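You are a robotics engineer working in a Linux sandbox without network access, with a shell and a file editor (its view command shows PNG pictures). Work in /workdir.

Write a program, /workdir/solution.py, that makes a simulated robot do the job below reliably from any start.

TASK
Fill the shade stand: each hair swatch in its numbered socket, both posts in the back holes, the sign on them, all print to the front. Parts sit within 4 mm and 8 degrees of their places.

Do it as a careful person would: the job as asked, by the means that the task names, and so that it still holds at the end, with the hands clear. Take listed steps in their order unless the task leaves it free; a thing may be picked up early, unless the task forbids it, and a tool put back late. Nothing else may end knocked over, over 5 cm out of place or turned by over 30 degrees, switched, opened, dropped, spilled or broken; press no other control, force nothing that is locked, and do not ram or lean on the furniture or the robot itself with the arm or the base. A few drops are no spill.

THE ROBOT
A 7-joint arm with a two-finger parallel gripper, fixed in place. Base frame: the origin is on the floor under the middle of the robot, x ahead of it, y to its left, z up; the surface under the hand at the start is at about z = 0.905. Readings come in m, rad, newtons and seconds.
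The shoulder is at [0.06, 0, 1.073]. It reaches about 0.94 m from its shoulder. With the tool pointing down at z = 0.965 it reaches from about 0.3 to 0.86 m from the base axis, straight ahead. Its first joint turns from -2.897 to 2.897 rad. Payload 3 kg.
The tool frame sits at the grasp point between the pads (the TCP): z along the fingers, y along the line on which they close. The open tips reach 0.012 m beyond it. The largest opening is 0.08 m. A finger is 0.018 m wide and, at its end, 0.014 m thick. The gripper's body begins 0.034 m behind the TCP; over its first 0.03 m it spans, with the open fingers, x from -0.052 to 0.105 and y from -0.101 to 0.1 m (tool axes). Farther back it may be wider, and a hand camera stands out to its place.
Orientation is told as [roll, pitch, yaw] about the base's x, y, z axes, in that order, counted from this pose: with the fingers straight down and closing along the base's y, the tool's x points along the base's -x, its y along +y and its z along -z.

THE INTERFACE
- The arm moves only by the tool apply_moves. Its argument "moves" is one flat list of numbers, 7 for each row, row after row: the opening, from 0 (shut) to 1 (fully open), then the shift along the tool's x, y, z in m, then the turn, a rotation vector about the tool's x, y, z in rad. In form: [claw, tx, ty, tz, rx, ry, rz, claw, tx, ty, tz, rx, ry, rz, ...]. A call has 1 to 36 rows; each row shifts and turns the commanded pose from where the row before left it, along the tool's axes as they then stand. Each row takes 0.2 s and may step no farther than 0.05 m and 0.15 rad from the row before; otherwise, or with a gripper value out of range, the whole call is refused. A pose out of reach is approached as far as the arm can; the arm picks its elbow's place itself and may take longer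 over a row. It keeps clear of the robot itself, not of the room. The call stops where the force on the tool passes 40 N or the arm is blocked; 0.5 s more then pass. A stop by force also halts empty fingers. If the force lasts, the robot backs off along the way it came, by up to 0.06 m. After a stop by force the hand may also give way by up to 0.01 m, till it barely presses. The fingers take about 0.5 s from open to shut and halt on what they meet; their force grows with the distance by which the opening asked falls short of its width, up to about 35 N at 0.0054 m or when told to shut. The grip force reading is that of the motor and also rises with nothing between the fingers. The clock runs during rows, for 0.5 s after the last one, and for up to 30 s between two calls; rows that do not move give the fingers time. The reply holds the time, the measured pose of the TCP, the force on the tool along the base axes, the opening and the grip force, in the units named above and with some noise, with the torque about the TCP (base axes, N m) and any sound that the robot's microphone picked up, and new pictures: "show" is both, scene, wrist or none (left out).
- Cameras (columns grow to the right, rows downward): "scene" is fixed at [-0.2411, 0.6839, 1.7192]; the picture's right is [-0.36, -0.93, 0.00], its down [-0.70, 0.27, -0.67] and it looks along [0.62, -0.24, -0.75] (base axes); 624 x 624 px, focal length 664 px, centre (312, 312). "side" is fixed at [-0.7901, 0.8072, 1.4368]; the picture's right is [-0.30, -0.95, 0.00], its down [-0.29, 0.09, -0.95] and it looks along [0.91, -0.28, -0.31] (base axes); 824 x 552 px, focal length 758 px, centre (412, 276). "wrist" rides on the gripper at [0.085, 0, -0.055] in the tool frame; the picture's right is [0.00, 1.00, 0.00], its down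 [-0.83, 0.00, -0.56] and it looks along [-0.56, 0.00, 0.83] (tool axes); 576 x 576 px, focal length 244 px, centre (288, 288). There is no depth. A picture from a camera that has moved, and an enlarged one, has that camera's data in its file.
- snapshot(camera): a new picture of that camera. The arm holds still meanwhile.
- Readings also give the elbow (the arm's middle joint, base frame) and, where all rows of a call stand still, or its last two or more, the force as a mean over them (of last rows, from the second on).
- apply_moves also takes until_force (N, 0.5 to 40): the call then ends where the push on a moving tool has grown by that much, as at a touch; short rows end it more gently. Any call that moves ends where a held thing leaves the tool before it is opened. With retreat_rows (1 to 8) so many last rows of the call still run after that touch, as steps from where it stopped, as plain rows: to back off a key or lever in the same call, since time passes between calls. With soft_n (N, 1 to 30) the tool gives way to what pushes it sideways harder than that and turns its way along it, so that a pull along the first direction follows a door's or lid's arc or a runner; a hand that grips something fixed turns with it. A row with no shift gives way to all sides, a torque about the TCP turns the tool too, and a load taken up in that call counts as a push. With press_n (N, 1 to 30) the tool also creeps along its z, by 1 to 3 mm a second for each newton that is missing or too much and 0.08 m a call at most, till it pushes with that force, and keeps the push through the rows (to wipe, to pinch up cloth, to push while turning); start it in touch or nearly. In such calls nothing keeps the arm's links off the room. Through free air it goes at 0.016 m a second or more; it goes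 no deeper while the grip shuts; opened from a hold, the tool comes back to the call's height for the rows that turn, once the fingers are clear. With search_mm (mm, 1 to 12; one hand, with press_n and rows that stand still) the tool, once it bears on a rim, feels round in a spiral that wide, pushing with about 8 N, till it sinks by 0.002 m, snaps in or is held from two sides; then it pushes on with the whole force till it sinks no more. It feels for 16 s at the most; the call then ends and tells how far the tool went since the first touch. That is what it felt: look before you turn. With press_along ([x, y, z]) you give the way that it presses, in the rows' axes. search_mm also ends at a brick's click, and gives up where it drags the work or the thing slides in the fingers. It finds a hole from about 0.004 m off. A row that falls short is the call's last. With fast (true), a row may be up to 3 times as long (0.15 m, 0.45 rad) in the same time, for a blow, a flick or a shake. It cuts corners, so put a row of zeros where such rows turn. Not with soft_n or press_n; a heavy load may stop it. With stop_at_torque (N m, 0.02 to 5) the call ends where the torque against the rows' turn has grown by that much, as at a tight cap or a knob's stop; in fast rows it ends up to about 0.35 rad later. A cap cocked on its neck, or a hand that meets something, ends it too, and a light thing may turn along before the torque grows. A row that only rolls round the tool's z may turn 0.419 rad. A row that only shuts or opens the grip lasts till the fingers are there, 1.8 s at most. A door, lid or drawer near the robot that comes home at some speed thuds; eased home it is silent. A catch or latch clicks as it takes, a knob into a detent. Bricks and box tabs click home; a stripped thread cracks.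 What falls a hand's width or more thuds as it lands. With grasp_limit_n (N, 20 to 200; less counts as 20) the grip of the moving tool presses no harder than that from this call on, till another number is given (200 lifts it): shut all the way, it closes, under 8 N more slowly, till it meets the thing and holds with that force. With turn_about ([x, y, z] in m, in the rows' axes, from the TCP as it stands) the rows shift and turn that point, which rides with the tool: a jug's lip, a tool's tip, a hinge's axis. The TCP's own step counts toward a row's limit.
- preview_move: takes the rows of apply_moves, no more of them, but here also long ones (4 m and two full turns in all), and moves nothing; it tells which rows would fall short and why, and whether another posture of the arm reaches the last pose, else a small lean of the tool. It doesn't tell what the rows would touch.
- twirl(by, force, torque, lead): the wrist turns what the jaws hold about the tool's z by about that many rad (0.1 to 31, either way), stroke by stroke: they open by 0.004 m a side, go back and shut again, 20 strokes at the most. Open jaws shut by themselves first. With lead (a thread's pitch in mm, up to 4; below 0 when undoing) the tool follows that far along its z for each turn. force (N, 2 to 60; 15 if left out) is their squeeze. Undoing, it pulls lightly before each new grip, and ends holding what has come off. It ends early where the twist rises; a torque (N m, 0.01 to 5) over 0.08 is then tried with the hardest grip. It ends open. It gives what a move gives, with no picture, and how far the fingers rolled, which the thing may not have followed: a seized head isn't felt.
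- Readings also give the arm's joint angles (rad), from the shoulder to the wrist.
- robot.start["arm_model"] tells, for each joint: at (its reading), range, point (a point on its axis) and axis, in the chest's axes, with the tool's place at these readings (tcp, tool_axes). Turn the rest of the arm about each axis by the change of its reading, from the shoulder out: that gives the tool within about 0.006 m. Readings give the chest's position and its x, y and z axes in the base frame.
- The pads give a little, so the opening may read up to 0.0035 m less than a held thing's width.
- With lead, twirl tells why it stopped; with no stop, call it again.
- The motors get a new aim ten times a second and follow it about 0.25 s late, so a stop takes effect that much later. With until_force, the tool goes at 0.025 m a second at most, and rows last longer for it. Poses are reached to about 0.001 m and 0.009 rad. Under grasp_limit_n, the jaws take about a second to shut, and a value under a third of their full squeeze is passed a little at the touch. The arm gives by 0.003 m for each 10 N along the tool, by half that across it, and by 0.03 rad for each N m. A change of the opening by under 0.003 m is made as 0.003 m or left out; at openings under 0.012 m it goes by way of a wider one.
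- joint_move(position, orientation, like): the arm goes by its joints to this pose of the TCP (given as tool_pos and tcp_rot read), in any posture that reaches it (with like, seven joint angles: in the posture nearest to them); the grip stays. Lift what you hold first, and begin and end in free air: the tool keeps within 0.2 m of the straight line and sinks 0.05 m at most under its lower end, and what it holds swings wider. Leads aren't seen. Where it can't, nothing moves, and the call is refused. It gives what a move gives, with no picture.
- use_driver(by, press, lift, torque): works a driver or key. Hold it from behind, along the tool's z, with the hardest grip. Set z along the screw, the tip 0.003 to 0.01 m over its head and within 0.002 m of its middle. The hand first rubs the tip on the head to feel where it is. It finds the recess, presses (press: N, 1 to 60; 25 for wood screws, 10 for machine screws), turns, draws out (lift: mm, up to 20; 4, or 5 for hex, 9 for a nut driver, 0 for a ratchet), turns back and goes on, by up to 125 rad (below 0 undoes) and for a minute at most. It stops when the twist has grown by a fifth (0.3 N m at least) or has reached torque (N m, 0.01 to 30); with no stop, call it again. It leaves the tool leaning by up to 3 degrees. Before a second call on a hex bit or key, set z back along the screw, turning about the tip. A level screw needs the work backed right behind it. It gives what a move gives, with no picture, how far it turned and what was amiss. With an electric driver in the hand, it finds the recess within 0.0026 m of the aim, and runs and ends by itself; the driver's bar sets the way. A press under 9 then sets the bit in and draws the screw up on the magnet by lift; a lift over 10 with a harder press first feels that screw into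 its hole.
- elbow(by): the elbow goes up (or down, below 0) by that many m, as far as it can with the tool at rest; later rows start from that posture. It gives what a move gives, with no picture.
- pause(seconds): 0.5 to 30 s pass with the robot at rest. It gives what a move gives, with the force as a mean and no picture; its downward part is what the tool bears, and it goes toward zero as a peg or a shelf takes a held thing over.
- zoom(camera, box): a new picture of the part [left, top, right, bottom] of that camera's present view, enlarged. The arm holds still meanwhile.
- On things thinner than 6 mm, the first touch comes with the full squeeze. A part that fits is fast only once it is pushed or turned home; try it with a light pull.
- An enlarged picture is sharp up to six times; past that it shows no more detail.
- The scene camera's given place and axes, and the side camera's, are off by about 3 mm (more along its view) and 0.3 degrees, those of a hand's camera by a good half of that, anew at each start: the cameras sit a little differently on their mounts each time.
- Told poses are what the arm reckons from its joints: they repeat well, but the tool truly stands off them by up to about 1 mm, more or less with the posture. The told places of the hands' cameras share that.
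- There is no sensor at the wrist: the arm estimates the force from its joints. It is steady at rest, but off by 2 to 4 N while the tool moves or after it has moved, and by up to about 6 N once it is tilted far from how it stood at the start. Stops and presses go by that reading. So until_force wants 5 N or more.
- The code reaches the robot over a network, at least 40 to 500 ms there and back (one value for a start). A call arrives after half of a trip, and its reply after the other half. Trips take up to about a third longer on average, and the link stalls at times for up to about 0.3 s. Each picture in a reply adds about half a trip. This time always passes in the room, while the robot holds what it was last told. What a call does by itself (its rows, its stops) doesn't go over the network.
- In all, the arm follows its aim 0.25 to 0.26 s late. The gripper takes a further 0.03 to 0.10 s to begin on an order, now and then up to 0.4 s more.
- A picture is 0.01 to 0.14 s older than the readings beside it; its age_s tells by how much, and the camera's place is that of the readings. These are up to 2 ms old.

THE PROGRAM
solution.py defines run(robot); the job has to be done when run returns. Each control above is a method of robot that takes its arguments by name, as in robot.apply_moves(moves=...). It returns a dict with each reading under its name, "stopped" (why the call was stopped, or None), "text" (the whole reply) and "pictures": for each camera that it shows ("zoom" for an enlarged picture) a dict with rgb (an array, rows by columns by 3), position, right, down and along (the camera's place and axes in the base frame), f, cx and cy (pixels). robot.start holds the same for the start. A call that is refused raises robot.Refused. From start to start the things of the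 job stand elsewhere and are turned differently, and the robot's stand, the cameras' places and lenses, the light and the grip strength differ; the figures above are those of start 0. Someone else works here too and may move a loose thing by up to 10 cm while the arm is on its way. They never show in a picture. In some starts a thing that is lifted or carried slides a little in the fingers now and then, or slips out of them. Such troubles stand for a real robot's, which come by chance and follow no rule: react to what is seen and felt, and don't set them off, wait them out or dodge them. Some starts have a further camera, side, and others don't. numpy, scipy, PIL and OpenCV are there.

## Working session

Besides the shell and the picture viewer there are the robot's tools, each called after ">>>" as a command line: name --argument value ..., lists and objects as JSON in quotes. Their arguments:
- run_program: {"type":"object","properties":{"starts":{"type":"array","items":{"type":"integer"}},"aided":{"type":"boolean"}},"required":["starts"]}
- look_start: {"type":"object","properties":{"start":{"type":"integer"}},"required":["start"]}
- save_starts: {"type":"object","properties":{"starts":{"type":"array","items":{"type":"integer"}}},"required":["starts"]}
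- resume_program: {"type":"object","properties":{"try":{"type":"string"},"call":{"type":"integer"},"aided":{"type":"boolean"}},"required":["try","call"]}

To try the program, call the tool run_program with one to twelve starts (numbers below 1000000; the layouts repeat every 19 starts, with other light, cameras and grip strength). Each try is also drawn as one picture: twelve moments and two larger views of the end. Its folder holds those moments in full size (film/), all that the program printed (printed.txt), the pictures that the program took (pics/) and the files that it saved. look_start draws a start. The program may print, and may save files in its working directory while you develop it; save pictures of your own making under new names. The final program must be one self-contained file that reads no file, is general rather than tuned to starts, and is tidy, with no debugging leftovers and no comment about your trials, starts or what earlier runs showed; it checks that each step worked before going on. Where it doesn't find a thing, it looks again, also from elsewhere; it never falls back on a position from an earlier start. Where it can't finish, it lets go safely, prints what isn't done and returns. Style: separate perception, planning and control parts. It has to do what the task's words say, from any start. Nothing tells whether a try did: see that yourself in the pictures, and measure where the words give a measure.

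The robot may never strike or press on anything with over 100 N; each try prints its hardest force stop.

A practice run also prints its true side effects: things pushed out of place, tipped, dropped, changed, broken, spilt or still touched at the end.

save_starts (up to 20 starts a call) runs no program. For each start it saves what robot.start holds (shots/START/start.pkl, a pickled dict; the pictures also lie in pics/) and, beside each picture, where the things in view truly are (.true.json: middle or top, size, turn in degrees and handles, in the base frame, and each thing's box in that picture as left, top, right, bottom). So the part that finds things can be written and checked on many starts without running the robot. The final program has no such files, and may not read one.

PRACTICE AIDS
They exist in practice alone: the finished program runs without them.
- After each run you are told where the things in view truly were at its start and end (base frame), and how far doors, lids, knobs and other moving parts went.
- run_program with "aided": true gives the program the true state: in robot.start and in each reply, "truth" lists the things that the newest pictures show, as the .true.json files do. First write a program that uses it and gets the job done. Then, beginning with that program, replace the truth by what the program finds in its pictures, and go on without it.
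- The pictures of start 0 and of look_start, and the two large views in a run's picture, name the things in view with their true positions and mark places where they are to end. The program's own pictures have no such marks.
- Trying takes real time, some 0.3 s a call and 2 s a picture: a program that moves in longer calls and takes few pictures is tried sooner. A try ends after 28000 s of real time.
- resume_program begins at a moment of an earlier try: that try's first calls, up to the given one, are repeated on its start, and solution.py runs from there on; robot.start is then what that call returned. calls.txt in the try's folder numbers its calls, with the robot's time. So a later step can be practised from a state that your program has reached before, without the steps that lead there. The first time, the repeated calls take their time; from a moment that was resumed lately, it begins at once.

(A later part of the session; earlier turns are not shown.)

```bash
cd /workdir; wc -l src/*.py; cat src/a_geometry.py src/b_shapes.py
```

```text
  210 src/a_geometry.py
  145 src/b_shapes.py
  239 src/c_perception.py
  231 src/d_search.py
   48 src/e_print.py
  379 src/h_plan.py
  105 src/m_arm.py
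  205 src/n_scout.py
  125 src/o_mover.py
   62 src/p_job.py
 1749 total
"""Fill the shade stand: twelve hair swatches, two posts and the sign.

The file has four parts: geometry (the shapes of the things), perception (pictures to
poses), planning (grips and paths that touch nothing) and control (the arm and the job).
Poses are 4 x 4 matrices in the base frame, lengths are in metres unless marked MM.
"""
import collections
import contextlib
import copy
import functools
import itertools

import cv2
import numpy as np
from scipy.ndimage import gaussian_filter, gaussian_filter1d
from scipy.optimize import least_squares, linear_sum_assignment
from scipy.spatial.transform import Rotation

# ======================================================================================
# Geometry
# ======================================================================================

MM = 0.001
DEG = np.pi / 180
X, Y, Z = np.eye(3)
TABLE_Z = 0.905


def pose(shift=(0, 0, 0), turn=(0, 0, 0)):
    """The pose with this origin and this rotation vector."""
    out = np.eye(4)
    out[:3, :3] = Rotation.from_rotvec(np.array(turn, float)).as_matrix()
    out[:3, 3] = shift
    return out


def poses(shifts, turns):
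    out = np.tile(np.eye(4), (len(shifts), 1, 1))
    out[:, :3, :3] = Rotation.from_rotvec(turns).as_matrix()
    out[:, :3, 3] = shifts
    return out


def frame(x, y, z, origin):
    out = np.eye(4)
    out[:3] = np.column_stack([x, y, z, origin])
    return out


def moved(start, shift):
    """The same pose, shifted along the base axes."""
    out = start.copy()
    out[..., :3, 3] += shift
    return out


def raised(start, height):
    return moved(start, height * Z)


def inverse(transform):
    return np.linalg.inv(transform)


def apply(transform, points):
    """Points (..., 3) carried by one pose, or points (m, 3) by a stack of n poses."""
    if transform.ndim == 2:
        return points @ transform[:3, :3].T + transform[:3, 3]
    return points @ transform[:, :3, :3].transpose(0, 2, 1) + transform[:, None, :3, 3]


def turn_of(transform):
    return Rotation.from_matrix(transform[:3, :3]).as_rotvec()


def gap(first, second):
    """Distance and angle between two poses."""
    step = inverse(first) @ second
    return np.linalg.norm(step[:3, 3]), np.linalg.norm(turn_of(step))


def near(first, second, distance, angle):
    return all(np.less(gap(first, second), (distance, angle)))


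def yaw_of(transform):
    return np.arctan2(transform[1, 0], transform[0, 0])


def unit(vectors):
    return vectors / np.maximum(np.linalg.norm(vectors, axis=-1, keepdims=True), 1e-12)


def wrapped(angle):
    return (angle + np.pi) % (2 * np.pi) - np.pi


class Box:
    """A block of a shape, given by its spans in millimetres."""

    def __init__(self, xs, ys, zs, tone=None, radius=0.0, sharp=True):
        self.low, self.high = np.array([xs, ys, zs], float).T * MM
        self.tone, self.radius, self.sharp = tone, radius * MM, sharp
        self.centre, self.half = (self.low + self.high) / 2, (self.high - self.low) / 2

    def distance(self, points):
        """Signed distance of the points from the block."""
        over = np.abs(points - self.centre) - self.half
        return np.linalg.norm(np.maximum(over, 0), axis=-1) + np.minimum(over.max(-1), 0)

    def entry(self, starts, ends, margin=0.0):
        """At which share of their length the segments enter the block, grown by the margin; 1 if never."""
        run = ends - starts
        run = np.where(np.abs(run) < 1e-9, 1e-9, run)
        first = (self.low - margin - starts) / run
        second = (self.high + margin - starts) / run
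        enter = np.clip(np.minimum(first, second).max(-1), 0, 1)
        return np.where(enter < np.maximum(first, second).min(-1), enter, 1)

    def crossed(self, starts, ends, margin=0.0):
        return self.entry(starts, ends, margin) < 1

    def surface(self, pitch):
        """Points that cover the faces, edges and corners."""
        ticks = [np.linspace(a, b, int(np.ceil((b - a) / pitch)) + 1)
                 for a, b in zip(self.low, self.high)]
        grid = np.stack(np.meshgrid(*ticks), -1).reshape(-1, 3)
        return grid[self.distance(grid) > -1e-6]


class Shape:
    """Blocks, and labels printed on their fronts, with the edges cut into short pieces.

    Each piece lies between two faces with the normals `first` and `second`; for a label,
    `first` is the normal of its face and `second` points away from the label.
    """

    def __init__(self, boxes, labels=(), piece=10.0):
        self.boxes, self.labels = list(boxes), list(labels)
        self.corners = np.concatenate([box.surface(1.0) for box in self.boxes])
        self.centre = (self.corners.min(0) + self.corners.max(0)) / 2
        rows = []
        for box in self.boxes + self.labels:
            printed = box in self.labels
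            for along, (one, two) in enumerate(((1, 2), (0, 2), (1, 0))):
                length = 2 * (box.half[along] - max(box.radius, 1.2 * MM))
                if length <= 0:
                    continue
                count = max(1, round(length / (piece * MM)))
                for sign_one, sign_two in itertools.product((-1,) if printed else (-1, 1), (-1, 1)):
                    first, second = sign_one * np.eye(3)[one], sign_two * np.eye(3)[two]
                    middle = box.centre + (first + second) * (box.half - box.radius)
                    half = np.eye(3)[along] * length / count / 2
                    rows += [(middle + half * (2 * i + 1 - count), half, first, second,
                              box.radius, printed, box.sharp, box.tone or "") for i in range(count)]
        rows = [row for row in rows if row[5] or self.distance(
            row[0] + (row[2] + row[3]) * (row[4] + 0.3 * MM)) > 0]
        (self.middle, self.half, self.first, self.second,
         self.radius, self.printed, self.sharp, self.tone) = map(np.array, zip(*rows))

    def distance(self, points):
        return np.min([box.distance(points) for box in self.boxes], 0)

    def surface(self, pitch):
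        return np.concatenate([box.surface(pitch) for box in self.boxes])

    def outline(self, eyes):
        """For eyes (n, 3): which pieces show as an outline, where, and their outward ways."""
        sight = unit(eyes[:, None] - self.middle)
        first, second = (sight * self.first).sum(-1), (sight * self.second).sum(-1)
        shown = np.where(self.printed, first > 0.12, first * second < 0)
        outward = unit(np.cross(self.half, sight))
        away = self.second + self.first * ~self.printed[:, None]
        outward *= np.sign((outward * away).sum(-1, keepdims=True))
        return shown, self.middle + outward * self.radius[:, None], outward


class Solid:
    """Placed shapes as one set of blocks, for measuring clearances."""

    def __init__(self, things):
        placed = [(box, where) for shape, where in things for box in shape.boxes]
        self.centres = np.array([apply(where, box.centre) for box, where in placed])
        self.axes = np.array([where[:3, :3].T for _, where in placed])
        self.halves = np.array([box.half for box, _ in placed])
        self.spans = (np.abs(self.axes) * self.halves[..., None]).sum(1)

    def clearance(self, other, moves=np.eye(4), far=0.03):
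        """The least gap to the other solid, up to `far` and below zero where they overlap.

        This solid is first carried by the pose `moves`; a stack of poses gives one gap for each.
        """
        stack = moves.reshape(-1, 4, 4)
        centres, axes = apply(stack, self.centres), self.axes @ stack[:, None, :3, :3].swapaxes(2, 3)
        spans = (np.abs(axes) * self.halves[..., None]).sum(2)
        close = np.all([np.abs(centres[..., k, None] - other.centres[:, k]) - spans[..., k, None]
                        - other.spans[:, k] < far for k in range(3)], 0)
        move, mine, theirs = np.nonzero(close)
        first, second = axes[move, mine], other.axes[theirs]
        crossed = np.cross(first[:, :, None], second[:, None]).reshape(-1, 9, 3)
        usable = np.linalg.norm(crossed, axis=-1, keepdims=True) > 1e-3
        ways = np.concatenate([first, second, np.where(usable, unit(crossed), Z)], 1)
        gaps = np.abs(ways @ (centres[move, mine] - other.centres[theirs])[..., None])
        for own, halves in ((first, self.halves[mine]), (second, other.halves[theirs])):
            gaps -= np.abs(ways @ own.swapaxes(1, 2)) @ halves[..., None]
        least = np.full(len(stack), far)
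        np.minimum.at(least, move, gaps.max(1)[:, 0])
        return least.reshape(moves.shape[:-2])


class Kind:
    """What all parts of one sort have in common; millimetres and degrees.

    depth: how far it goes into or onto its seat; heights: where it may be gripped, best first;
    turns: the hand's headings for that; tips: how far the closing fingers may tip it; eye: from
    where to look at it; face: where its print is; alike: moves that leave it the same.
    """

    def __init__(self, name, shape, depth, heights, turns, eye, tips=(0,), face=None, alike=(np.eye(4),)):
        self.name, self.shape, self.eye, self.face, self.alike = name, shape, eye, face, alike
        self.depth, self.heights = depth * MM, np.array(heights) * MM
        self.turns, self.tips = np.array(turns) * DEG, np.array(tips) * DEG

    def width_at(self, height, across):
        return max(2 * box.half @ across for box in self.shape.boxes if box.low[2] <= height <= box.high[2])


def hand_shape(opening):
    """The hand in the tool frame, with its fingers this far apart."""
    return hand_in_millimetres(round(opening / MM))


@functools.cache
def hand_in_millimetres(opening):
    half = opening / 2
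    boxes = [Box((-21, 21), (-103, 103), (-120, -36)), Box((-53, -29), (-18, 18), (-88, -49)),
             Box((76, 111), (-13, 13), (-88, -52)), Box((20, 85), (-7, 7), (-105, -72)),
             Box((-46, 46), (-92, 106), (-260, -112))]
    for side in (-1, 1):
        boxes += [Box((-9, 9), sorted((side * half, side * (half + 17))), (-10, 10.5)),
                  Box((-11, 11), sorted((side * (half + 8), side * (half + 27))), (-36, -10))]
    return Shape(boxes, piece=1000)


# Every thing has x to its right, y to its back and z up, with its print facing -y.
COLUMNS = (np.arange(6) - 2.5) * 46
STAND = Shape(
    [Box((-143, 143), (-59, -11), (0, 30), "dark"), Box((-143, 143), (-11, 59), (0, 60), "dark")],
    [Box((x - 19.3, x + 19.3), (-11.6, -11.6), (35, 57.7), "white") for x in COLUMNS], piece=16)
HOLDER = Shape([Box((-88, 88), (-66, -23), (0, 22), "wood"), Box((-88, 88), (23, 66), (0, 22), "wood"),
                Box((-88, 88), (-23, 23), (0, 4), "wood")], piece=16)
# In the stand's frame: the counter, and the room that is left to the salon's things behind it.
ROOM = Shape([Box((-900, 900), (-260, 600), (-100, 0)), Box((-900, 900), (175, 600), (0, 100)),
              Box((-900, 900), (290, 600), (0, 400))], piece=1000)
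COUNTER = Shape(ROOM.boxes[:1], piece=1000)
FREE_STRIP = Box((-540, 540), (-172, 95), (-10, 100))
UNSEEN = Shape([Box((-900, 900), (-260, 600), (0, 135))], piece=1000)

SWATCH = Kind(
    "swatch",
    Shape([Box((-7, 7), (-3.5, 3.5), (0, 18), "white", 1.0), Box((-13, 13), (-8, 8), (16, 36), "white", 1.5),
           Box((-12.5, 12.5), (-6, 6), (36, 82), "hair", sharp=False)], piece=2.6),
    depth=16, heights=(63, 70, 76, 52, 26), turns=(180, 0, 90, 270), eye=(25, -60, 200),
    face=Box((-11, 11), (-8, -8), (17.5, 34.5)))
POST = Kind(
    "post", Shape([Box((-6, 6), (-6, 6), (0, 125), "gold", 0.7)], piece=8),
    depth=24, heights=(103, 111, 95, 80, 62), turns=(180,), eye=(70, -70, 235),
    alike=[pose(turn=quarter * 90 * DEG * Z) @ flip
           for flip in (np.eye(4), pose(125 * MM * Z, np.pi * X)) for quarter in range(4)])
SIGN = Kind(
    "sign", Shape([Box((-125, 125), (-11, 11), (0, 50), "dark")], piece=10),
    depth=20, heights=(25, 31, 37, 42), turns=(180, 0), eye=(0, 0, 265),
    tips=(0, 8, -8, 16, -16, 22, -22, 28, -28, 34, -34),
    face=Box((-100, 100), (-11, -11), (8, 42)))

# Where the feet of the parts go, in the frames of the stand and of a holder.
SOCKETS = np.array([(x, y, z) for y, z in ((-35, 14), (12.1, 44)) for x in COLUMNS]) * MM
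NUMERALS = np.array([(x, y, z) for y, z in ((-50.5, 30), (-2.8, 60)) for x in COLUMNS]) * MM
POST_HOLES = np.array([(-100, 47.1, 36), (100, 47.1, 36)]) * MM
SIGN_SEAT = np.array([0, 47.1, 141]) * MM
SLOTS = np.array([(x, y, 5.5) for y in (-45, 45) for x in (-66, -22, 22, 66)]) * MM
SLOT_DEPTH, RIDGE_Z = 16.5 * MM, 22 * MM
SEATS_FOR = {SWATCH: SOCKETS, POST: POST_HOLES, SIGN: []}
SLOTS_FOR = {SWATCH: SLOTS[[0, 1, 2, 3, 5, 6]], POST: SLOTS[[4, 7]],
             SIGN: [(0, y * MM, RIDGE_Z) for y in (-45, 45)]}
# Where a part can lie on a holder, across both ridges or along one: y of its middle (mm), and its heading.
RESTS = [(0, 0), (0, 180), (-45, 90), (-45, 270), (45, 90), (45, 270)]


class Part:
    """A thing to be placed: where it is believed to be (None if unknown), and its seat on the stand."""

    def __init__(self, kind, where):
        self.kind, self.shape, self.name = kind, kind.shape, kind.name
        self.pose, self.last_seen = where, where
        self.seat = None
        self.prints = []
        self.colours = None
        self.tries, self.failed_takes = 0, []

    @property
    def is_upright(self):
        return any((self.pose @ same)[2, 2] > np.cos(12 * DEG) for same in self.kind.alike)

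    @contextlib.contextmanager
    def imagined_at(self, where):
        here, self.pose = self.pose, where
        try:
            yield
        finally:
            self.pose = here


class Scene:
    """What is known of the things on the counter."""

    def __init__(self):
        self.stand = None
        self.holders, self.parts = [], []
        self.surveyed = False

    def of_kind(self, *kinds):
        return [part for part in self.parts if part.kind in kinds]

    def fixtures(self):
        return [(STAND, self.stand)] + [(HOLDER, holder) for holder in self.holders]

    def loose_things(self, but=None):
        return [(part.shape, part.pose) for part in self.parts if part is not but and part.pose is not None]

    def things(self, but=None):
        return self.fixtures() + self.loose_things(but)

    def solid(self, but=None):
        room = [ROOM] if self.surveyed else [ROOM, UNSEEN]
        return Solid([(shape, self.stand) for shape in room] + self.things(but))

    def has_room_for(self, shape, where, but=None):
        return Solid([(shape, where)]).clearance(Solid(self.things(but))) > -4 * MM

    def on_free_strip(self, part, wheres):
        """For a stack of poses: whether the part would be clear of the counter's edge and the salon's things."""
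        stack = inverse(self.stand) @ wheres.reshape(-1, 4, 4)
        return (FREE_STRIP.distance(apply(stack, part.shape.corners)).max(1) < 0).reshape(wheres.shape[:-2])

    def is_home(self, part):
        middle = pose(part.shape.centre)
        return part.pose is not None and any(
            near(part.pose @ same @ middle, self.stand @ pose(part.seat) @ middle, 3 * MM, 6 * DEG)
            for same in part.kind.alike)

    def holder_of(self, part):
        return next((holder for holder in self.holders if HOLDER.distance(apply(inverse(holder), part.pose[:3, 3])) < 0
                     and part.pose[2, 2] > 0.99), None)
```

```bash
cd /workdir; cat src/h_plan.py
```

```text
# ======================================================================================
# Planning
# ======================================================================================

TOOL_DOWN = pose(turn=np.pi * Y)
SHOULDER = np.array([0.06, 0, 1.073])
ROLL_MIDDLE, ROLL_FREEDOM = -45 * DEG, 150 * DEG
STEEPEST_LEAN = 52 * DEG
FULL_OPENING = 0.08


def upright_tool(position, yaw, pitch=0.0):
    """The tool pointing down with its camera on the side opposite to the heading `yaw`."""
    return pose(position, yaw * Z) @ TOOL_DOWN @ pose(turn=pitch * Y)


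def lean_of(tool):
    return np.arccos(np.clip(-tool[..., 2, 2], -1, 1))


def flange_of(tool):
    """The end of the arm as seen from the shoulder; like the next ones, it also takes a stack of poses."""
    return tool[..., :3, 3] - 0.207 * tool[..., :3, 2] - SHOULDER


def bearing_of(tool):
    flange = flange_of(tool)
    return np.arctan2(flange[..., 1], flange[..., 0])


def roll_of(tool):
    """About how far the last joint stands from the middle of its range."""
    turn = tool @ TOOL_DOWN
    heading = np.arctan2(turn[..., 1, 0] - turn[..., 0, 1], turn[..., 0, 0] + turn[..., 1, 1])
    return wrapped(bearing_of(tool) - heading - ROLL_MIDDLE)


def within_reach(tool):
    axis, flange = tool[..., :3, 2], flange_of(tool)
    outward = unit(flange - axis * (flange * axis).sum(-1, keepdims=True))
    stretch = np.linalg.norm(flange - 0.088 * outward, axis=-1)
    return (0.21 < stretch) & (stretch < 0.702) & (lean_of(tool) < STEEPEST_LEAN) & (abs(roll_of(tool)) < ROLL_FREEDOM)


def between(start, end, share):
    turned = start @ pose(turn=share * turn_of(inverse(start) @ end))
    return moved(turned, share * (end - start)[:3, 3])


def subdivide(waypoints, shift, turn):
    """The path through the waypoints in steps no longer than these."""
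    path = [waypoints[0]]
    for start, end in itertools.pairwise(waypoints):
        distance, angle = gap(start, end)
        count = int(np.ceil(max(distance / shift, angle / turn) - 1e-6))
        path += [between(start, end, (step + 1) / count) for step in range(count)]
    return path


def halfway(start, end):
    """The pose between the two for which the last joint takes the way that its range allows."""
    turn = bearing_of(end) - roll_of(end) - bearing_of(start) + roll_of(start)
    first, second = start.copy(), end.copy()
    first[:3, :3] = pose(turn=turn / 2 * Z)[:3, :3] @ start[:3, :3]
    second[:3, :3] = pose(turn=-turn / 2 * Z)[:3, :3] @ end[:3, :3]
    return between(first, second, 0.5)


def hand_gap(opening, tools, solid):
    """The gap between the solid and the empty hand, for one pose of the tool or a stack of them."""
    return Solid([(hand_shape(opening), np.eye(4))]).clearance(solid, tools)


def route(start, goal, opening, solid, margin, floor=0.0, cargo=()):
    """The lowest way up, across and down that keeps the margin; None if there is none in reach.

    `cargo` lists shapes that ride with the tool, with their poses in its frame.
    """
    load = Solid([(hand_shape(opening), np.eye(4)), *cargo])
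    for height in max(min(start[2, 3], goal[2, 3]), floor) + np.arange(0, 0.3, 0.008):
        up, over = (raised(end, max(height - end[2, 3], 0)) for end in (start, goal))
        if not all(within_reach(end) for end in (up, over) if end[2, 3] > start[2, 3] + MM):
            return None
        if load.clearance(solid, np.array([up, over])).min() >= margin:
            across = [up, halfway(up, over), over]
            if load.clearance(solid, np.array(subdivide(across, 15 * MM, 0.1))).min() >= margin:
                ends = subdivide([start, up], 15 * MM, 0.1)[1:] + subdivide([over, goal], 15 * MM, 0.1)
                least = min(0.5 * MM, hand_gap(opening, start, solid))
                return across + [goal] if hand_gap(opening, np.array(ends), solid).min() >= least else None
    return None


def viewing_poses(eye, target, heading, mount, opening, solid):
    """Poses of the tool that show the target from near the eye, the most fitting first."""
    inward = unit((SHOULDER - eye) * (1, 1, 0))
    options = itertools.product((0, 30, 60, 100, 150), (0, 30, 70), (0, -45, 45, -90, 90, -135, 135, 180),
                                (0, -12, 12, -24, 24, -36))
    for nearer, higher, turn, pitch in sorted(
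            options, key=lambda o: o[0] / 15 + o[1] / 20 + abs(o[2]) / 40 + abs(o[3]) / 12):
        tool = upright_tool((0, 0, 0), heading + turn * DEG, pitch * DEG)
        tool = moved(tool, eye + (nearer * inward + higher * Z) * MM - apply(tool, mount[:3, 3]))
        right, down, ahead = apply(inverse(tool @ mount), target)
        in_sight = abs(right) < 0.7 * ahead and -0.9 * ahead < down < 0.12 * ahead
        if in_sight and within_reach(tool) and hand_gap(opening, tool, solid) > 25 * MM:
            yield tool


class Grip:
    """A way to hold a part: its pose in the tool frame, and its width between the fingers."""

    def __init__(self, held, width):
        self.held, self.width = held, width

    def tool_for(self, where):
        return where @ inverse(self.held)


# A pose to set a part down in, and how deep it sinks into its mate on the way there.
Goal = collections.namedtuple("Goal", "pose depth")
# How a part is moved: the grip, the opening for taking it, the tool's way from there, and the goal.
Transfer = collections.namedtuple("Transfer", "grip opening take way goal")
# How a lying part is drawn aside: the tool's pose as it touches the part's top, and the shift.
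Drag = collections.namedtuple("Drag", "touch shift")
Move = collections.namedtuple("Move", "part goals")
HANDY = 5.5  # the highest cost of a transfer with a nearly upright hand and room to spare
PLAYS = np.array([24, 16, 10, 6, 34, 44, 56]) * MM  # how much wider than a part the fingers open
MARGINS, MARGIN_COSTS = np.array([1, 3, 7]) * MM, np.array([np.inf, 6, 2.5, 0])


@functools.cache
def grips_of(kind, steepest):
    """All grips that lean up to that many degrees from the part's upright, with their costs and takes."""
    grips, costs, takes = [], [], []
    for (rank, height), turn, pitch, aside, tip in itertools.product(
            enumerate(kind.heights), kind.turns, np.arange(-steepest, steepest + 1, 5) * DEG,
            (0, 4, -4, 8, -8, 11, -11), kind.tips):
        if abs(aside) <= 10.5 * abs(np.sin(pitch)) + 9 * abs(np.cos(pitch)) - 1:  # the pads cover its middle
            sideways = abs(np.sin(turn)) > 0.5
            width = kind.width_at(height, X if sideways else Y)
            tool = upright_tool(apply(pose(turn=turn * Z), np.array([aside * MM, 0, height])), turn, pitch)
            edge = pose(-np.sign(tip) * width / 2 * Y)  # the closing fingers tip the part over this edge
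            grips.append(Grip(inverse(tool), width))
            costs.append(rank + abs(aside) / 2 + 6 * sideways + 3 * (turn == 0))
            takes.append(edge @ pose(turn=tip * X) @ inverse(edge) @ tool)
    return grips, np.array(costs), np.array(takes)


def margin_cost(gaps):
    return MARGIN_COSTS[np.searchsorted(MARGINS, gaps, side="right")]


def approach_of(tool):
    """Where the last stretch to a grip begins: above it, in the plane between the fingers."""
    return moved(tool, 42 * MM * unit(Z - tool[..., :3, 1] * tool[..., 2:3, 1]))


def best_openings(tools, wanted, width, own, solid):
    """For each pose of the tool: the opening that is clearest of the part `own` and all else, and its cost."""
    openings, costs = np.full(len(tools), width + PLAYS.min()), np.full(len(tools), np.inf)
    for play in PLAYS:
        opening, left = min(width + play, FULL_OPENING), np.nonzero(wanted & (costs > 0))[0]
        left = left[hand_gap(opening, tools[left], own) >= min(play / 4, 4 * MM)]
        left = left[margin_cost(hand_gap(opening, tools[left], solid)) < costs[left]]
        cost = margin_cost(np.minimum(*(hand_gap(opening, end, solid) for end in (tools[left], approach_of(tools[left])))))
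        openings[left[cost < costs[left]]] = opening
        costs[left] = np.minimum(cost, costs[left])
    return openings, costs


def carrying_route(part, grip, start, goal, solid):
    """The way from the tool pose `start` to the goal, or None if the part cannot be put there."""
    put = grip.tool_for(goal.pose)
    if not within_reach(put) or hand_gap(grip.width + 6 * MM, put, solid) < 0.5 * MM:
        return None
    for sag in (25 * MM, 5 * MM):  # room for the part to slide down in the fingers
        cargo = [(part.shape, grip.held), (part.shape, inverse(put) @ raised(goal.pose, -sag))]
        way = route(start, put, grip.width, solid, 10 * MM, cargo=cargo)
        if way:
            return way
    return None


def transfers(scene, part, goals, dearest=np.inf):
    """Ways to take the part and bring it to one of the goals, the handiest first."""
    if not goals:
        return
    solid, own = scene.solid(but=part), Solid([(part.shape, part.pose)])
    grips, costs, takes = grips_of(part.kind, 50 if part.is_upright else 130)
    takes = np.concatenate([part.pose @ same @ takes for same in part.kind.alike])
    grips, costs = grips * len(part.kind.alike), np.tile(costs, len(part.kind.alike))
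    costs = costs + lean_of(takes) / (10 * DEG) + abs(roll_of(takes)) / (90 * DEG)
    for failed in part.failed_takes:
        costs += 3 * (np.abs(apply(takes, 0.04 * np.eye(3)) - apply(failed, 0.04 * np.eye(3))).max((1, 2)) < 10 * MM)
    usable = np.nonzero(within_reach(takes) & within_reach(raised(approach_of(takes), 10 * MM)) & (costs < dearest))[0]
    widths, options = np.array([grips[index].width for index in usable]), []
    for width in np.unique(widths):
        chosen = usable[widths == width]
        puts = np.array([goal.pose for goal in goals])[:, None] @ inverse(np.array([grips[index].held for index in chosen]))
        in_reach = within_reach(puts)
        openings, taking = best_openings(takes[chosen], in_reach.any(0), width, own, solid)
        for rank in range(len(goals)):
            fits = np.nonzero(in_reach[rank] & np.isfinite(taking))[0]
            index, put = chosen[fits], puts[rank, fits]
            total = costs[index] + np.maximum(taking[fits], margin_cost(hand_gap(width + 6 * MM, put, solid)))
            total += 1.5 * np.maximum(lean_of(put) - lean_of(takes[index]), 0) / (10 * DEG) + rank / 50
            options += [(total[i], index[i], openings[fits[i]], rank) for i in np.argsort(total)[:12] if total[i] < dearest]
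    for _, index, opening, rank in sorted(options):
        way = carrying_route(part, grips[index], takes[index], goals[rank], solid)
        if way:
            yield Transfer(grips[index], opening, takes[index], way, goals[rank])


def free_goals(scene, part, goals):
    """The goals that no other part is in the way of; the sign is meant to meet the posts."""
    others = [(other.shape, other.pose) for other in scene.parts if other is not part
              and other.pose is not None and (part.kind, other.kind, scene.is_home(other)) != (SIGN, POST, True)]
    return [goal for goal in goals if not others or Solid([(part.shape, goal.pose)]).clearance(Solid(others)) > MM]


def home_goals(scene, part):
    return free_goals(scene, part, [Goal(scene.stand @ pose(part.seat), part.kind.depth)] * part.is_upright)


def slot_goals(scene, part):
    """The empty slots of the holders, the nearest first; the sign can stand on their ridges."""
    goals = [Goal(holder @ pose(slot, turn * Z), 0 if part.kind is SIGN else SLOT_DEPTH)
             for holder in scene.holders for slot in SLOTS_FOR[part.kind] for turn in (0, np.pi)]
    return free_goals(scene, part, sorted(goals, key=lambda goal: gap(goal.pose, part.last_seen)[0]))


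def spare_goals(scene, part):
    """Empty slots of the holders, then empty seats of the stand, where the part can wait."""
    seats = [Goal(scene.stand @ pose(seat, turn * Z), part.kind.depth)
             for seat in SEATS_FOR[part.kind] for turn in (0, np.pi)]
    return slot_goals(scene, part) + free_goals(scene, part, seats)


def lying_goals(scene, part):
    """A pose on a holder or on the free counter from which a fallen part can be stood up."""
    spots = [scene.stand @ pose((x * MM, y * MM, 0), yaw * DEG * Z)
             for x in range(-480, 481, 60) for y in (-120, -55, 10) for yaw in range(0, 360, 45)]
    spots += [holder @ pose((0, y * MM, RIDGE_Z), yaw * DEG * Z) for holder in scene.holders for y, yaw in RESTS]
    lying = max((pose(turn=np.pi / 2 * X) @ pose(turn=roll * DEG * Z) for roll in range(0, 360, 90)),
                key=lambda turned: turned[2] @ part.pose[2]) @ pose(-part.shape.centre)
    lying = np.array(spots) @ raised(lying, -apply(lying, part.shape.corners)[:, 2].min())
    gaps = Solid([(part.shape, np.eye(4))]).clearance(Solid(scene.things(but=part)), raised(lying, MM))
    roomy = np.where(lying[:, 2, 3] > TABLE_Z + RIDGE_Z, gaps > 0, (gaps > 25 * MM) & scene.on_free_strip(part, lying))
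    tried = []
    for transfer in transfers(scene, part, [Goal(where, 0) for where in lying[roomy]]):
        if not any(goal is transfer.goal for goal in tried):
            tried.append(transfer.goal)
            with part.imagined_at(transfer.goal.pose):
                if can_move(scene, part, slot_goals(scene, part)):
                    return [transfer.goal]
    return []


def can_move(scene, part, goals, dearest=np.inf):
    return next(transfers(scene, part, goals, dearest), None) is not None


def drags(scene, part):
    """Ways to draw a low-lying part with the shut fingers to where they can get round it, the shortest first."""
    corners = apply(part.pose, part.shape.corners)
    if corners[:, 2].min() > TABLE_Z + 8 * MM:
        return
    solid, things = scene.solid(but=part), Solid(scene.things(but=part))
    ways = np.array([(np.cos(angle), np.sin(angle), 0) for angle in np.arange(0, 360, 5) * DEG])
    shifts = np.arange(0, 240, 10)[:, None, None] * MM * ways
    moves = poses(shifts.reshape(-1, 3), np.zeros((shifts.size // 3, 3))).reshape(*shifts.shape[:2], 4, 4)
    gaps = Solid([(part.shape, raised(part.pose, 3 * MM))]).clearance(things, moves)
    passable = np.logical_and.accumulate(gaps > min(gaps[0, 0], 0) - MM) & scene.on_free_strip(part, moves @ part.pose)
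    spot = apply(part.pose, part.shape.centre)
    along = np.arctan2(*part.pose[1::-1, 2])
    above = np.array([upright_tool((*spot[:2], TABLE_Z + 14 * MM), along + turn) for turn in (0, np.pi)])
    takes = moves[passable][:, None] @ above
    roomy = np.zeros_like(passable)
    roomy[passable] = ((hand_gap(46 * MM, takes, things) > 6 * MM) & within_reach(takes)).any(1)
    options = itertools.product(range(0, 360, 30), (0, 15, -15, 30, -30))
    touches = np.array([upright_tool(spot, along + turn * DEG, pitch * DEG) for turn, pitch in options])
    touches = raised(touches, 30 * MM)
    for _ in range(30):
        touches = raised(touches, -np.maximum(hand_gap(0, touches, Solid([(part.shape, part.pose)])), 0)[:, None] / 2)
    for step, way in itertools.islice(zip(*np.nonzero(roomy[1:] & roomy[:-1])), 40):
        paths = moves[:step + 2, way, None] @ touches
        paths = np.concatenate([paths, raised(paths[[0, -1]], 40 * MM)])
        costs = np.where(within_reach(paths), margin_cost(hand_gap(0, paths, solid)), np.inf).max(0)
        costs += lean_of(touches) / (10 * DEG) + abs(roll_of(touches)) / (90 * DEG)
        if np.isfinite(costs.min()):
            yield Drag(touches[costs.argmin()], shifts[step + 1, way])


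def elsewhere(part, goals):
    return [goal for goal in goals if gap(goal.pose, part.pose)[0] > 20 * MM or not part.is_upright]


def handy_home_move(scene, part):
    goals = home_goals(scene, part)
    return can_move(scene, part, goals, HANDY) and Move(part, goals)


def home_move(scene, part):
    goals = home_goals(scene, part)
    return can_move(scene, part, goals) and Move(part, goals)


def spare_move(scene, part):
    goals = elsewhere(part, spare_goals(scene, part))
    return can_move(scene, part, goals) and Move(part, goals)


def freeing_move(scene, part):
    """Lays or draws a fallen part to a better place; a move without goals is a drag."""
    goals = lying_goals(scene, part)
    return bool(goals or next(drags(scene, part), None)) and Move(part, goals)


def parking_move(scene, part):
    """Moves a post to another slot, after which the part is handy to take."""
    for post in scene.of_kind(POST):
        if post is part or post.tries > 2 or post.pose is None or scene.is_home(post) or gap(post.pose, part.pose)[0] > 0.15:
            continue
        for goal in elsewhere(post, slot_goals(scene, post)):
            with post.imagined_at(goal.pose):
                helps = handy_home_move(scene, part)
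            if helps and can_move(scene, post, [goal], HANDY):
                return Move(post, [goal])
    return None


def clearing_move(scene, part):
    """Moves one of the standing parts that keep the hand from a fallen one to a far slot."""
    def distance(other, where):
        return other.shape.distance(apply(inverse(where) @ part.pose, part.shape.centre))

    def helps(blockers):
        with contextlib.ExitStack() as stack:
            for blocker in blockers:
                stack.enter_context(blocker.imagined_at(None))
            return spare_move(scene, part) or freeing_move(scene, part)

    standing = [other for other in scene.parts if other.pose is not None and other.is_upright and other.tries < 4]
    blockers = sorted((other for other in standing if distance(other, other.pose) < 0.11),
                      key=lambda other: -distance(other, other.pose))
    if not blockers or not helps(blockers):
        return None
    for blocker in list(blockers):
        if helps([other for other in blockers if other is not blocker]):
            blockers.remove(blocker)
    for blocker in blockers:
        goals = [goal for goal in slot_goals(scene, blocker) if distance(blocker, goal.pose) > 0.13]
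        if can_move(scene, blocker, goals):
            return Move(blocker, goals)
    return None


def next_move(scene, parts):
    """The next move that helps all these parts get home; None if there is none."""
    fallen = [part for part in parts if not part.is_upright]

    def waits(part):  # at home it would be in the hand's way to the socket before it, or to a fallen part
        before = [other for other in parts if other.kind is part.kind is SWATCH
                  and other.seat[0] == part.seat[0] and other.seat[1] < part.seat[1]]
        return bool(before) or any(other.shape.distance(apply(inverse(other.pose) @ scene.stand, part.seat)) < 0.1
                                   for other in fallen)

    ready = [part for part in parts if part.is_upright and not waits(part)]
    waiting = [part for part in parts if part.is_upright and waits(part)]
    for move_of, group in (
            (spare_move, fallen), (handy_home_move, ready), (parking_move, ready), (home_move, ready),
            (freeing_move, fallen), (clearing_move, fallen), (spare_move, ready),
            (handy_home_move, waiting), (parking_move, waiting), (home_move, waiting), (spare_move, waiting)):
        for part in group:
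            move = move_of(scene, part)
            if move:
                return move
    return None
```

```bash
cd /workdir; cat src/m_arm.py src/n_scout.py
```

```text
# ======================================================================================
# Control
# ======================================================================================

CRUISE, CARRY, CREEP = 40 * MM, 20 * MM, 4 * MM  # path per row


class Setback(Exception):
    """A step did not work."""


class Arm:
    """Moves the tool to poses in the base frame and keeps the latest readings."""

    def __init__(self, robot):
        self.robot, self.reading = robot, robot.start
        self.opening = min(self.width, FULL_OPENING)

    @property
    def tool(self):
        turn = Rotation.from_euler("xyz", self.reading["tcp_rot"]).as_rotvec()
        return pose(self.reading["tool_pos"], turn) @ TOOL_DOWN

    @property
    def width(self):
        return self.reading["width"]

    def rows(self, path):
        steps = [inverse(start) @ end for start, end in itertools.pairwise(path)]
        return np.ravel([[self.opening / FULL_OPENING, *step[:3, 3], *turn_of(step)] for step in steps]).tolist()

    def send(self, path, **guard):
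        self.reading = self.robot.apply_moves(moves=self.rows(path), **guard)
        return self.reading["stopped"]

    def can_follow(self, waypoints):
        path = subdivide([self.tool] + list(waypoints), 0.25, 0.8)
        return len(path) < 2 or "would fall short" not in self.robot.preview_move(moves=self.rows(path))

    def follow(self, waypoints, step=CRUISE, within=2.5 * MM, **guard):
        """Goes through the waypoints; tells whether it got to the last one without being stopped."""
        path = subdivide([self.tool] + list(waypoints), step, 0.04 + 2.4 * step)
        for first in range(0, len(path) - 1, 36):
            part = path[first:first + 37]
            if self.send(part, **guard) or not near(self.tool, part[-1], 15 * MM, 0.1):
                return False
        for _ in range(2):
            if not near(self.tool, path[-1], within, 12 * within) and self.send([self.tool, path[-1]], **guard):
                return False
        return near(self.tool, path[-1], 4 * MM, 0.05)

    def set_opening(self, opening):
        self.opening = opening
        self.send([self.tool] * 2)

    def press_down(self, force, **search):
        """Presses straight down and takes the push off again; returns the lowest height that the tool came to."""
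        self.send([self.tool] * 11, press_n=force, press_along=(-Z @ self.tool[:3, :3]).tolist(), **search)
        height, push = self.tool[2, 3], self.reading["contact_force"][2]
        if push > 5:
            self.send([self.tool, raised(self.tool, (push - 3) * 0.4 * MM)])
        return min(height, self.tool[2, 3])

    def raise_elbow(self):
        """Brings the elbow back up if it has swung to one side."""
        if abs(self.reading["joint angles"][2]) > 0.6:
            with contextlib.suppress(self.robot.Refused):
                self.reading = self.robot.elbow(by=0.2)


class Eyes:
    """Takes pictures and turns them into views."""

    def __init__(self, robot, arm):
        self.robot, self.arm = robot, arm
        self.cameras = {name: Camera() for name in robot.start["pictures"]}
        self.first = {name: View(picture, self.cameras[name])
                      for name, picture in robot.start["pictures"].items()}
        self.mount = inverse(arm.tool) @ self.first["wrist"].told
        for view in self.first.values():
            colour_features(view)

    def look(self, at=None, margin=15, name="wrist"):
        """A new view; with points `at`, one that is enlarged to just show them."""
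        whole = self.first[name]
        if at is None:
            picture = self.robot.snapshot(camera=name)["pictures"][name]
        else:
            if name == "wrist":
                whole = whole.from_elsewhere(self.arm.tool @ self.mount)
            picture = self.robot.zoom(camera=name, box=zoom_box(whole, at, margin))["pictures"]["zoom"]
        view = View(picture, self.cameras[name])
        tool = view.told @ inverse(self.mount) if name == "wrist" else self.arm.tool
        view.hand = (hand_shape(self.arm.width), tool)
        return view


def zoom_box(view, points, margin):
    pixels = np.clip(view.project(points), 0, view.size)
    low, high = pixels.min(0) - margin, pixels.max(0) + margin
    size = view.size * np.clip(((high - low) / view.size).max(), 1 / 6, 1)
    corner = np.clip((low + high - size) / 2, 0, view.size - size)
    return [int(round(value)) for value in (*corner, *(corner + size))]


class Scout:
    """Carries the hand's camera about and keeps the scene up to date."""

    def __init__(self, arm, eyes, scene):
        self.arm, self.eyes, self.scene = arm, eyes, scene
        self.numerals = None

    def go(self, goal, margin=20 * MM):
        """Takes the empty hand to the pose, over everything; tells whether that was possible."""
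        hand, solid = bare_hand(max(self.arm.opening, self.arm.width)), self.scene.solid()
        for floor in (TABLE_Z + 0.15, 0):
            way = route(self.arm.tool, goal, hand, solid, margin, floor)
            if way and self.arm.can_follow(way):
                if not self.arm.follow(way):
                    raise Setback("the empty hand was stopped on its way")
                return True
        return False

    def view(self, where, eye, heading, shape=None, margin=15, target=(0, 0, 0)):
        """A view from about `eye`, given with the heading in the frame `where`, filled by the shape."""
        self.arm.raise_elbow()
        target = apply(where, np.array(target) * MM if shape is None else shape.centre)
        options = viewing_poses(apply(where, np.array(eye) * MM), target, yaw_of(where) + heading * DEG,
                                self.eyes.mount, self.arm.opening, self.scene.solid())
        if not any(self.go(tool) for tool in itertools.islice(options, 12)):
            raise Setback("no place to look from is in reach")
        return self.eyes.look(shape and apply(where, shape.corners), margin)

    def sweep(self, width, forward):
        return [self.view(self.scene.stand, (x, -forward, 370), 90, target=(x, -forward, 0))
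                for x in (-width, 0, width)]

    def survey(self):
        """Finds the stand, the holders and all parts, and gives each part its seat."""
        scene = self.scene
        self.find_stand()
        for width, forward in ((250, 110), (380, 60), (150, 170)):
            views = self.sweep(width, forward)
            for guess in find_standing(HOLDER, views, scene.stand[:3, 3], 0.7, 6, yaw_of(scene.stand)):
                if len(scene.of_kind(SWATCH)) < len(SOCKETS) and scene.has_room_for(HOLDER, guess):
                    self.read_holder(guess)
            if not scene.of_kind(SIGN):
                sign = Part(SIGN, scene.stand)
                if self.find_sign(sign, views, 0.6):
                    sign.seat = SIGN_SEAT
                    scene.parts.append(sign)
            if len(scene.of_kind(SWATCH)) == len(SOCKETS) and scene.of_kind(SIGN):
                break
        scene.surveyed = True
        posts = sorted(scene.of_kind(POST), key=lambda post: (inverse(scene.stand) @ post.pose)[0, 3])
        for post, hole, side in zip(posts, POST_HOLES, ("left", "right")):
            post.name, post.seat = f"{side} post", hole
        self.number_swatches()

    def number_swatches(self):
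        """Gives each swatch the socket with its number; a print that is in doubt is read again."""
        swatches = self.scene.of_kind(SWATCH)
        for attempt in range(2):
            for index, socket, likeness in match_numbers([swatch.prints for swatch in swatches], self.numerals):
                swatch = swatches[index]
                swatch.name, swatch.seat = f"swatch {socket + 1}", SOCKETS[socket]
                if likeness < 0.6 and attempt == 0 and swatch.pose is not None:
                    self.read_front(swatch)
        self.scene.parts = sorted((part for part in self.scene.parts if part.seat is not None),
                                  key=lambda part: tuple(part.seat[::-1] * (part.kind is SIGN, 1, 1)))

    def find_stand(self):
        views, home = [self.eyes.first["scene"], self.eyes.first["wrist"]], self.arm.tool
        for swing in (0, 30, -25):
            if swing:
                self.arm.follow([pose(turn=swing * DEG * Z) @ home])
                views = [self.eyes.look(name=name) for name in self.eyes.cameras]
            for guess in find_standing(STAND, views, TABLE_Z * Z, 0.9, 2):
                with contextlib.suppress(Setback):
                    return self.measure_stand(guess)
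        raise Setback("the stand was not found")

    def measure_stand(self, guess):
        """Measures the stand, calibrates the hand's camera on it and reads its numerals."""
        scene, camera = self.scene, self.eyes.cameras["wrist"]
        scene.stand, camera.offset = guess, np.eye(4)
        above = self.view(guess, (0, -110, 370), 90, STAND, 60)
        match = fit(STAND, guess, [above], (15, 15, 0, 0, 0, 3), (16, 10, 5, 3))
        if match.share > 0.3:
            scene.stand = match.pose
            views = [self.view(scene.stand, eye, heading, STAND) for eye, heading in (
                ((-92, -70, 260), 90), ((0, -70, 260), 90), ((92, -70, 260), 90), ((0, -170, 250), 90),
                ((150, -20, 235), 180), ((30, -10, 235), 180), ((50, 50, 260), 225))]
            for reaches in ((10, 7, 4, 2, 1, 1), (5, 3, 2, 1, 1)):
                match = calibrate(camera, views, scene.stand, reaches)
                if match.share > 0.55 and match.weakest > 0.35:
                    scene.stand = match.pose
                    self.numerals = socket_numerals(views[:3], scene.stand)
                    return
        raise Setback("this is not the stand")

    def measure_holder(self, guess):
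        """The holder's exact pose, or None, and the views that show it."""
        views = [self.view(guess, eye, 90, HOLDER, 25) for eye in ((0, -60, 290), (0, -170, 232))]
        for reaches in ((12, 8, 4, 2), (3, 1)):
            filling = [(SWATCH.shape, guess @ pose(slot)) for slot in SLOTS]
            guess, share, *_ = fit(HOLDER, guess, views, (10, 10, 0, 0, 0, 5), reaches, filling)
        return guess if share > 0.45 else None, views

    def read_holder(self, guess):
        """Enters the holder that stands about there, if any, and the parts in its slots."""
        holder, views = self.measure_holder(guess)
        if holder is None:
            return
        parts = []
        for slot in SLOTS:
            for kind, enough in ((SWATCH, 0.45), (POST, 0.65)):
                match = fit(kind.shape, holder @ pose(slot), views, (1, 1, 0.5, 0.5, 0.5, 1), (2, 1),
                            [(HOLDER, holder)])
                if match.share > enough:
                    parts.append(Part(kind, match.pose))
                    break
        if parts:
            self.scene.holders.append(holder)
            self.scene.parts += parts
        for part in parts:
            if part.kind is SWATCH:
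                self.read_front(part, views[1])

    def read_front(self, part, view=None):
        """Reads the print on a standing part; if it is on the other side, the pose is turned round."""
        sides = [part.pose] * (1 + (view is not None)) + [part.pose @ pose(turn=np.pi * Z)]
        for where in sides:
            view = view or self.view(where, (0, -150, 230), 90, part.shape)
            picture, view = front_picture(view, part.kind, where), None
            if bears_print(picture):
                part.pose = where
                part.prints.append(glyph(picture, dark=True))
                return
        part.prints.append(0 * self.numerals[0])

    def find_sign(self, sign, views, span):
        scene = self.scene
        centre = np.r_[sign.last_seen[:2, 3], scene.stand[2, 3]]
        for guess in find_standing(SIGN.shape, views, centre, span, 4, yaw_of(scene.stand)):
            if scene.has_room_for(SIGN.shape, guess, but=sign):
                view = self.view(guess, SIGN.eye, 90, SIGN.shape, 45)
                sign.pose = max((self.match(sign, guess @ pose(shift * MM * X), [view], 6) for shift in range(-30, 31, 10)),
                                key=merit).pose
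                if self.confirm(sign):
                    self.read_front(sign)
                    return True
        sign.pose = None
        return False

    def confirm(self, part):
        """Looks closely where the part should stand, and corrects its pose if it does."""
        view = self.view(part.pose, part.kind.eye, 90 if part.kind is SIGN else 180, part.shape)
        match = self.match(part, part.pose, [view], 2.5 if part.kind is SIGN else 0.5)
        there = match.share > 0.47 and match.weakest > 0.33
        if there:
            part.pose = part.last_seen = match.pose
        return there

    def match(self, part, where, views, doubt):
        return fit(part.shape, where, views, (doubt, doubt, 0.4, 0.4, 0.4, doubt),
                   (1 + 1.2 * doubt, 1 + 0.6 * doubt, 1.5, 1), self.scene.things(but=part))

    def glance(self, part):
        """Checks, from where the hand is, that the part or the holder around it is where it should be."""
        holder = self.scene.holder_of(part)
        shape, where = (part.shape, part.pose) if holder is None else (HOLDER, holder)
        others = [thing for thing in self.scene.things() if thing[1] is not where]
        match = fit(shape, where, [self.eyes.look()], (1, 1, 0.5, 0.3, 0.3, 1), (2, 1), others)
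        if match.pieces >= 15 and match.share < 0.3:
            raise Setback("it is not where it should be")

    def inspect(self):
        """Looks at the stand from the front: at where each part stands, and at its number."""
        scene = self.scene
        placed = [part for part in scene.parts if scene.is_home(part)]
        for side in (-1, 1):
            half = Shape([Box(sorted((0, 135 * side)), (-45, 55), (25, 145))], piece=1000)
            view = self.view(scene.stand, (69 * side, -170, 270), 90, half)
            for part in placed:
                if (part.seat[0] < 0) == (side < 0):
                    if part.kind is SIGN or self.match(part, part.pose, [view], 0.7).share < 0.47:
                        self.relocate(part)
                    elif part.kind is SWATCH:
                        self.read_front(part, view)
        self.number_swatches()

    def look_around(self, spot, span, out, height, count):
        """Views of all within `span` of the spot, from a ring of eyes that far out and up (mm)."""
        where = pose(spot, yaw_of(self.scene.stand) * Z)
        region, views = Shape([Box((-span, span), (-span, span), (-10, 10))], piece=1000), []
        for heading in 90 + np.arange(count) * 360 / count:
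            eye = (-out * np.cos(heading * DEG), -out * np.sin(heading * DEG), height)
            with contextlib.suppress(Setback):
                views.append(self.view(where, eye, heading, region, 0))
        return views

    def relocate(self, part):
        """Finds a part again after a setback; its pose is None if it is nowhere to be seen."""
        if part.pose is not None and self.confirm(part):
            return
        part.pose = None
        self.look_around(np.r_[part.last_seen[:2, 3], TABLE_Z + 20 * MM], 130, 110, 300, 5)
```

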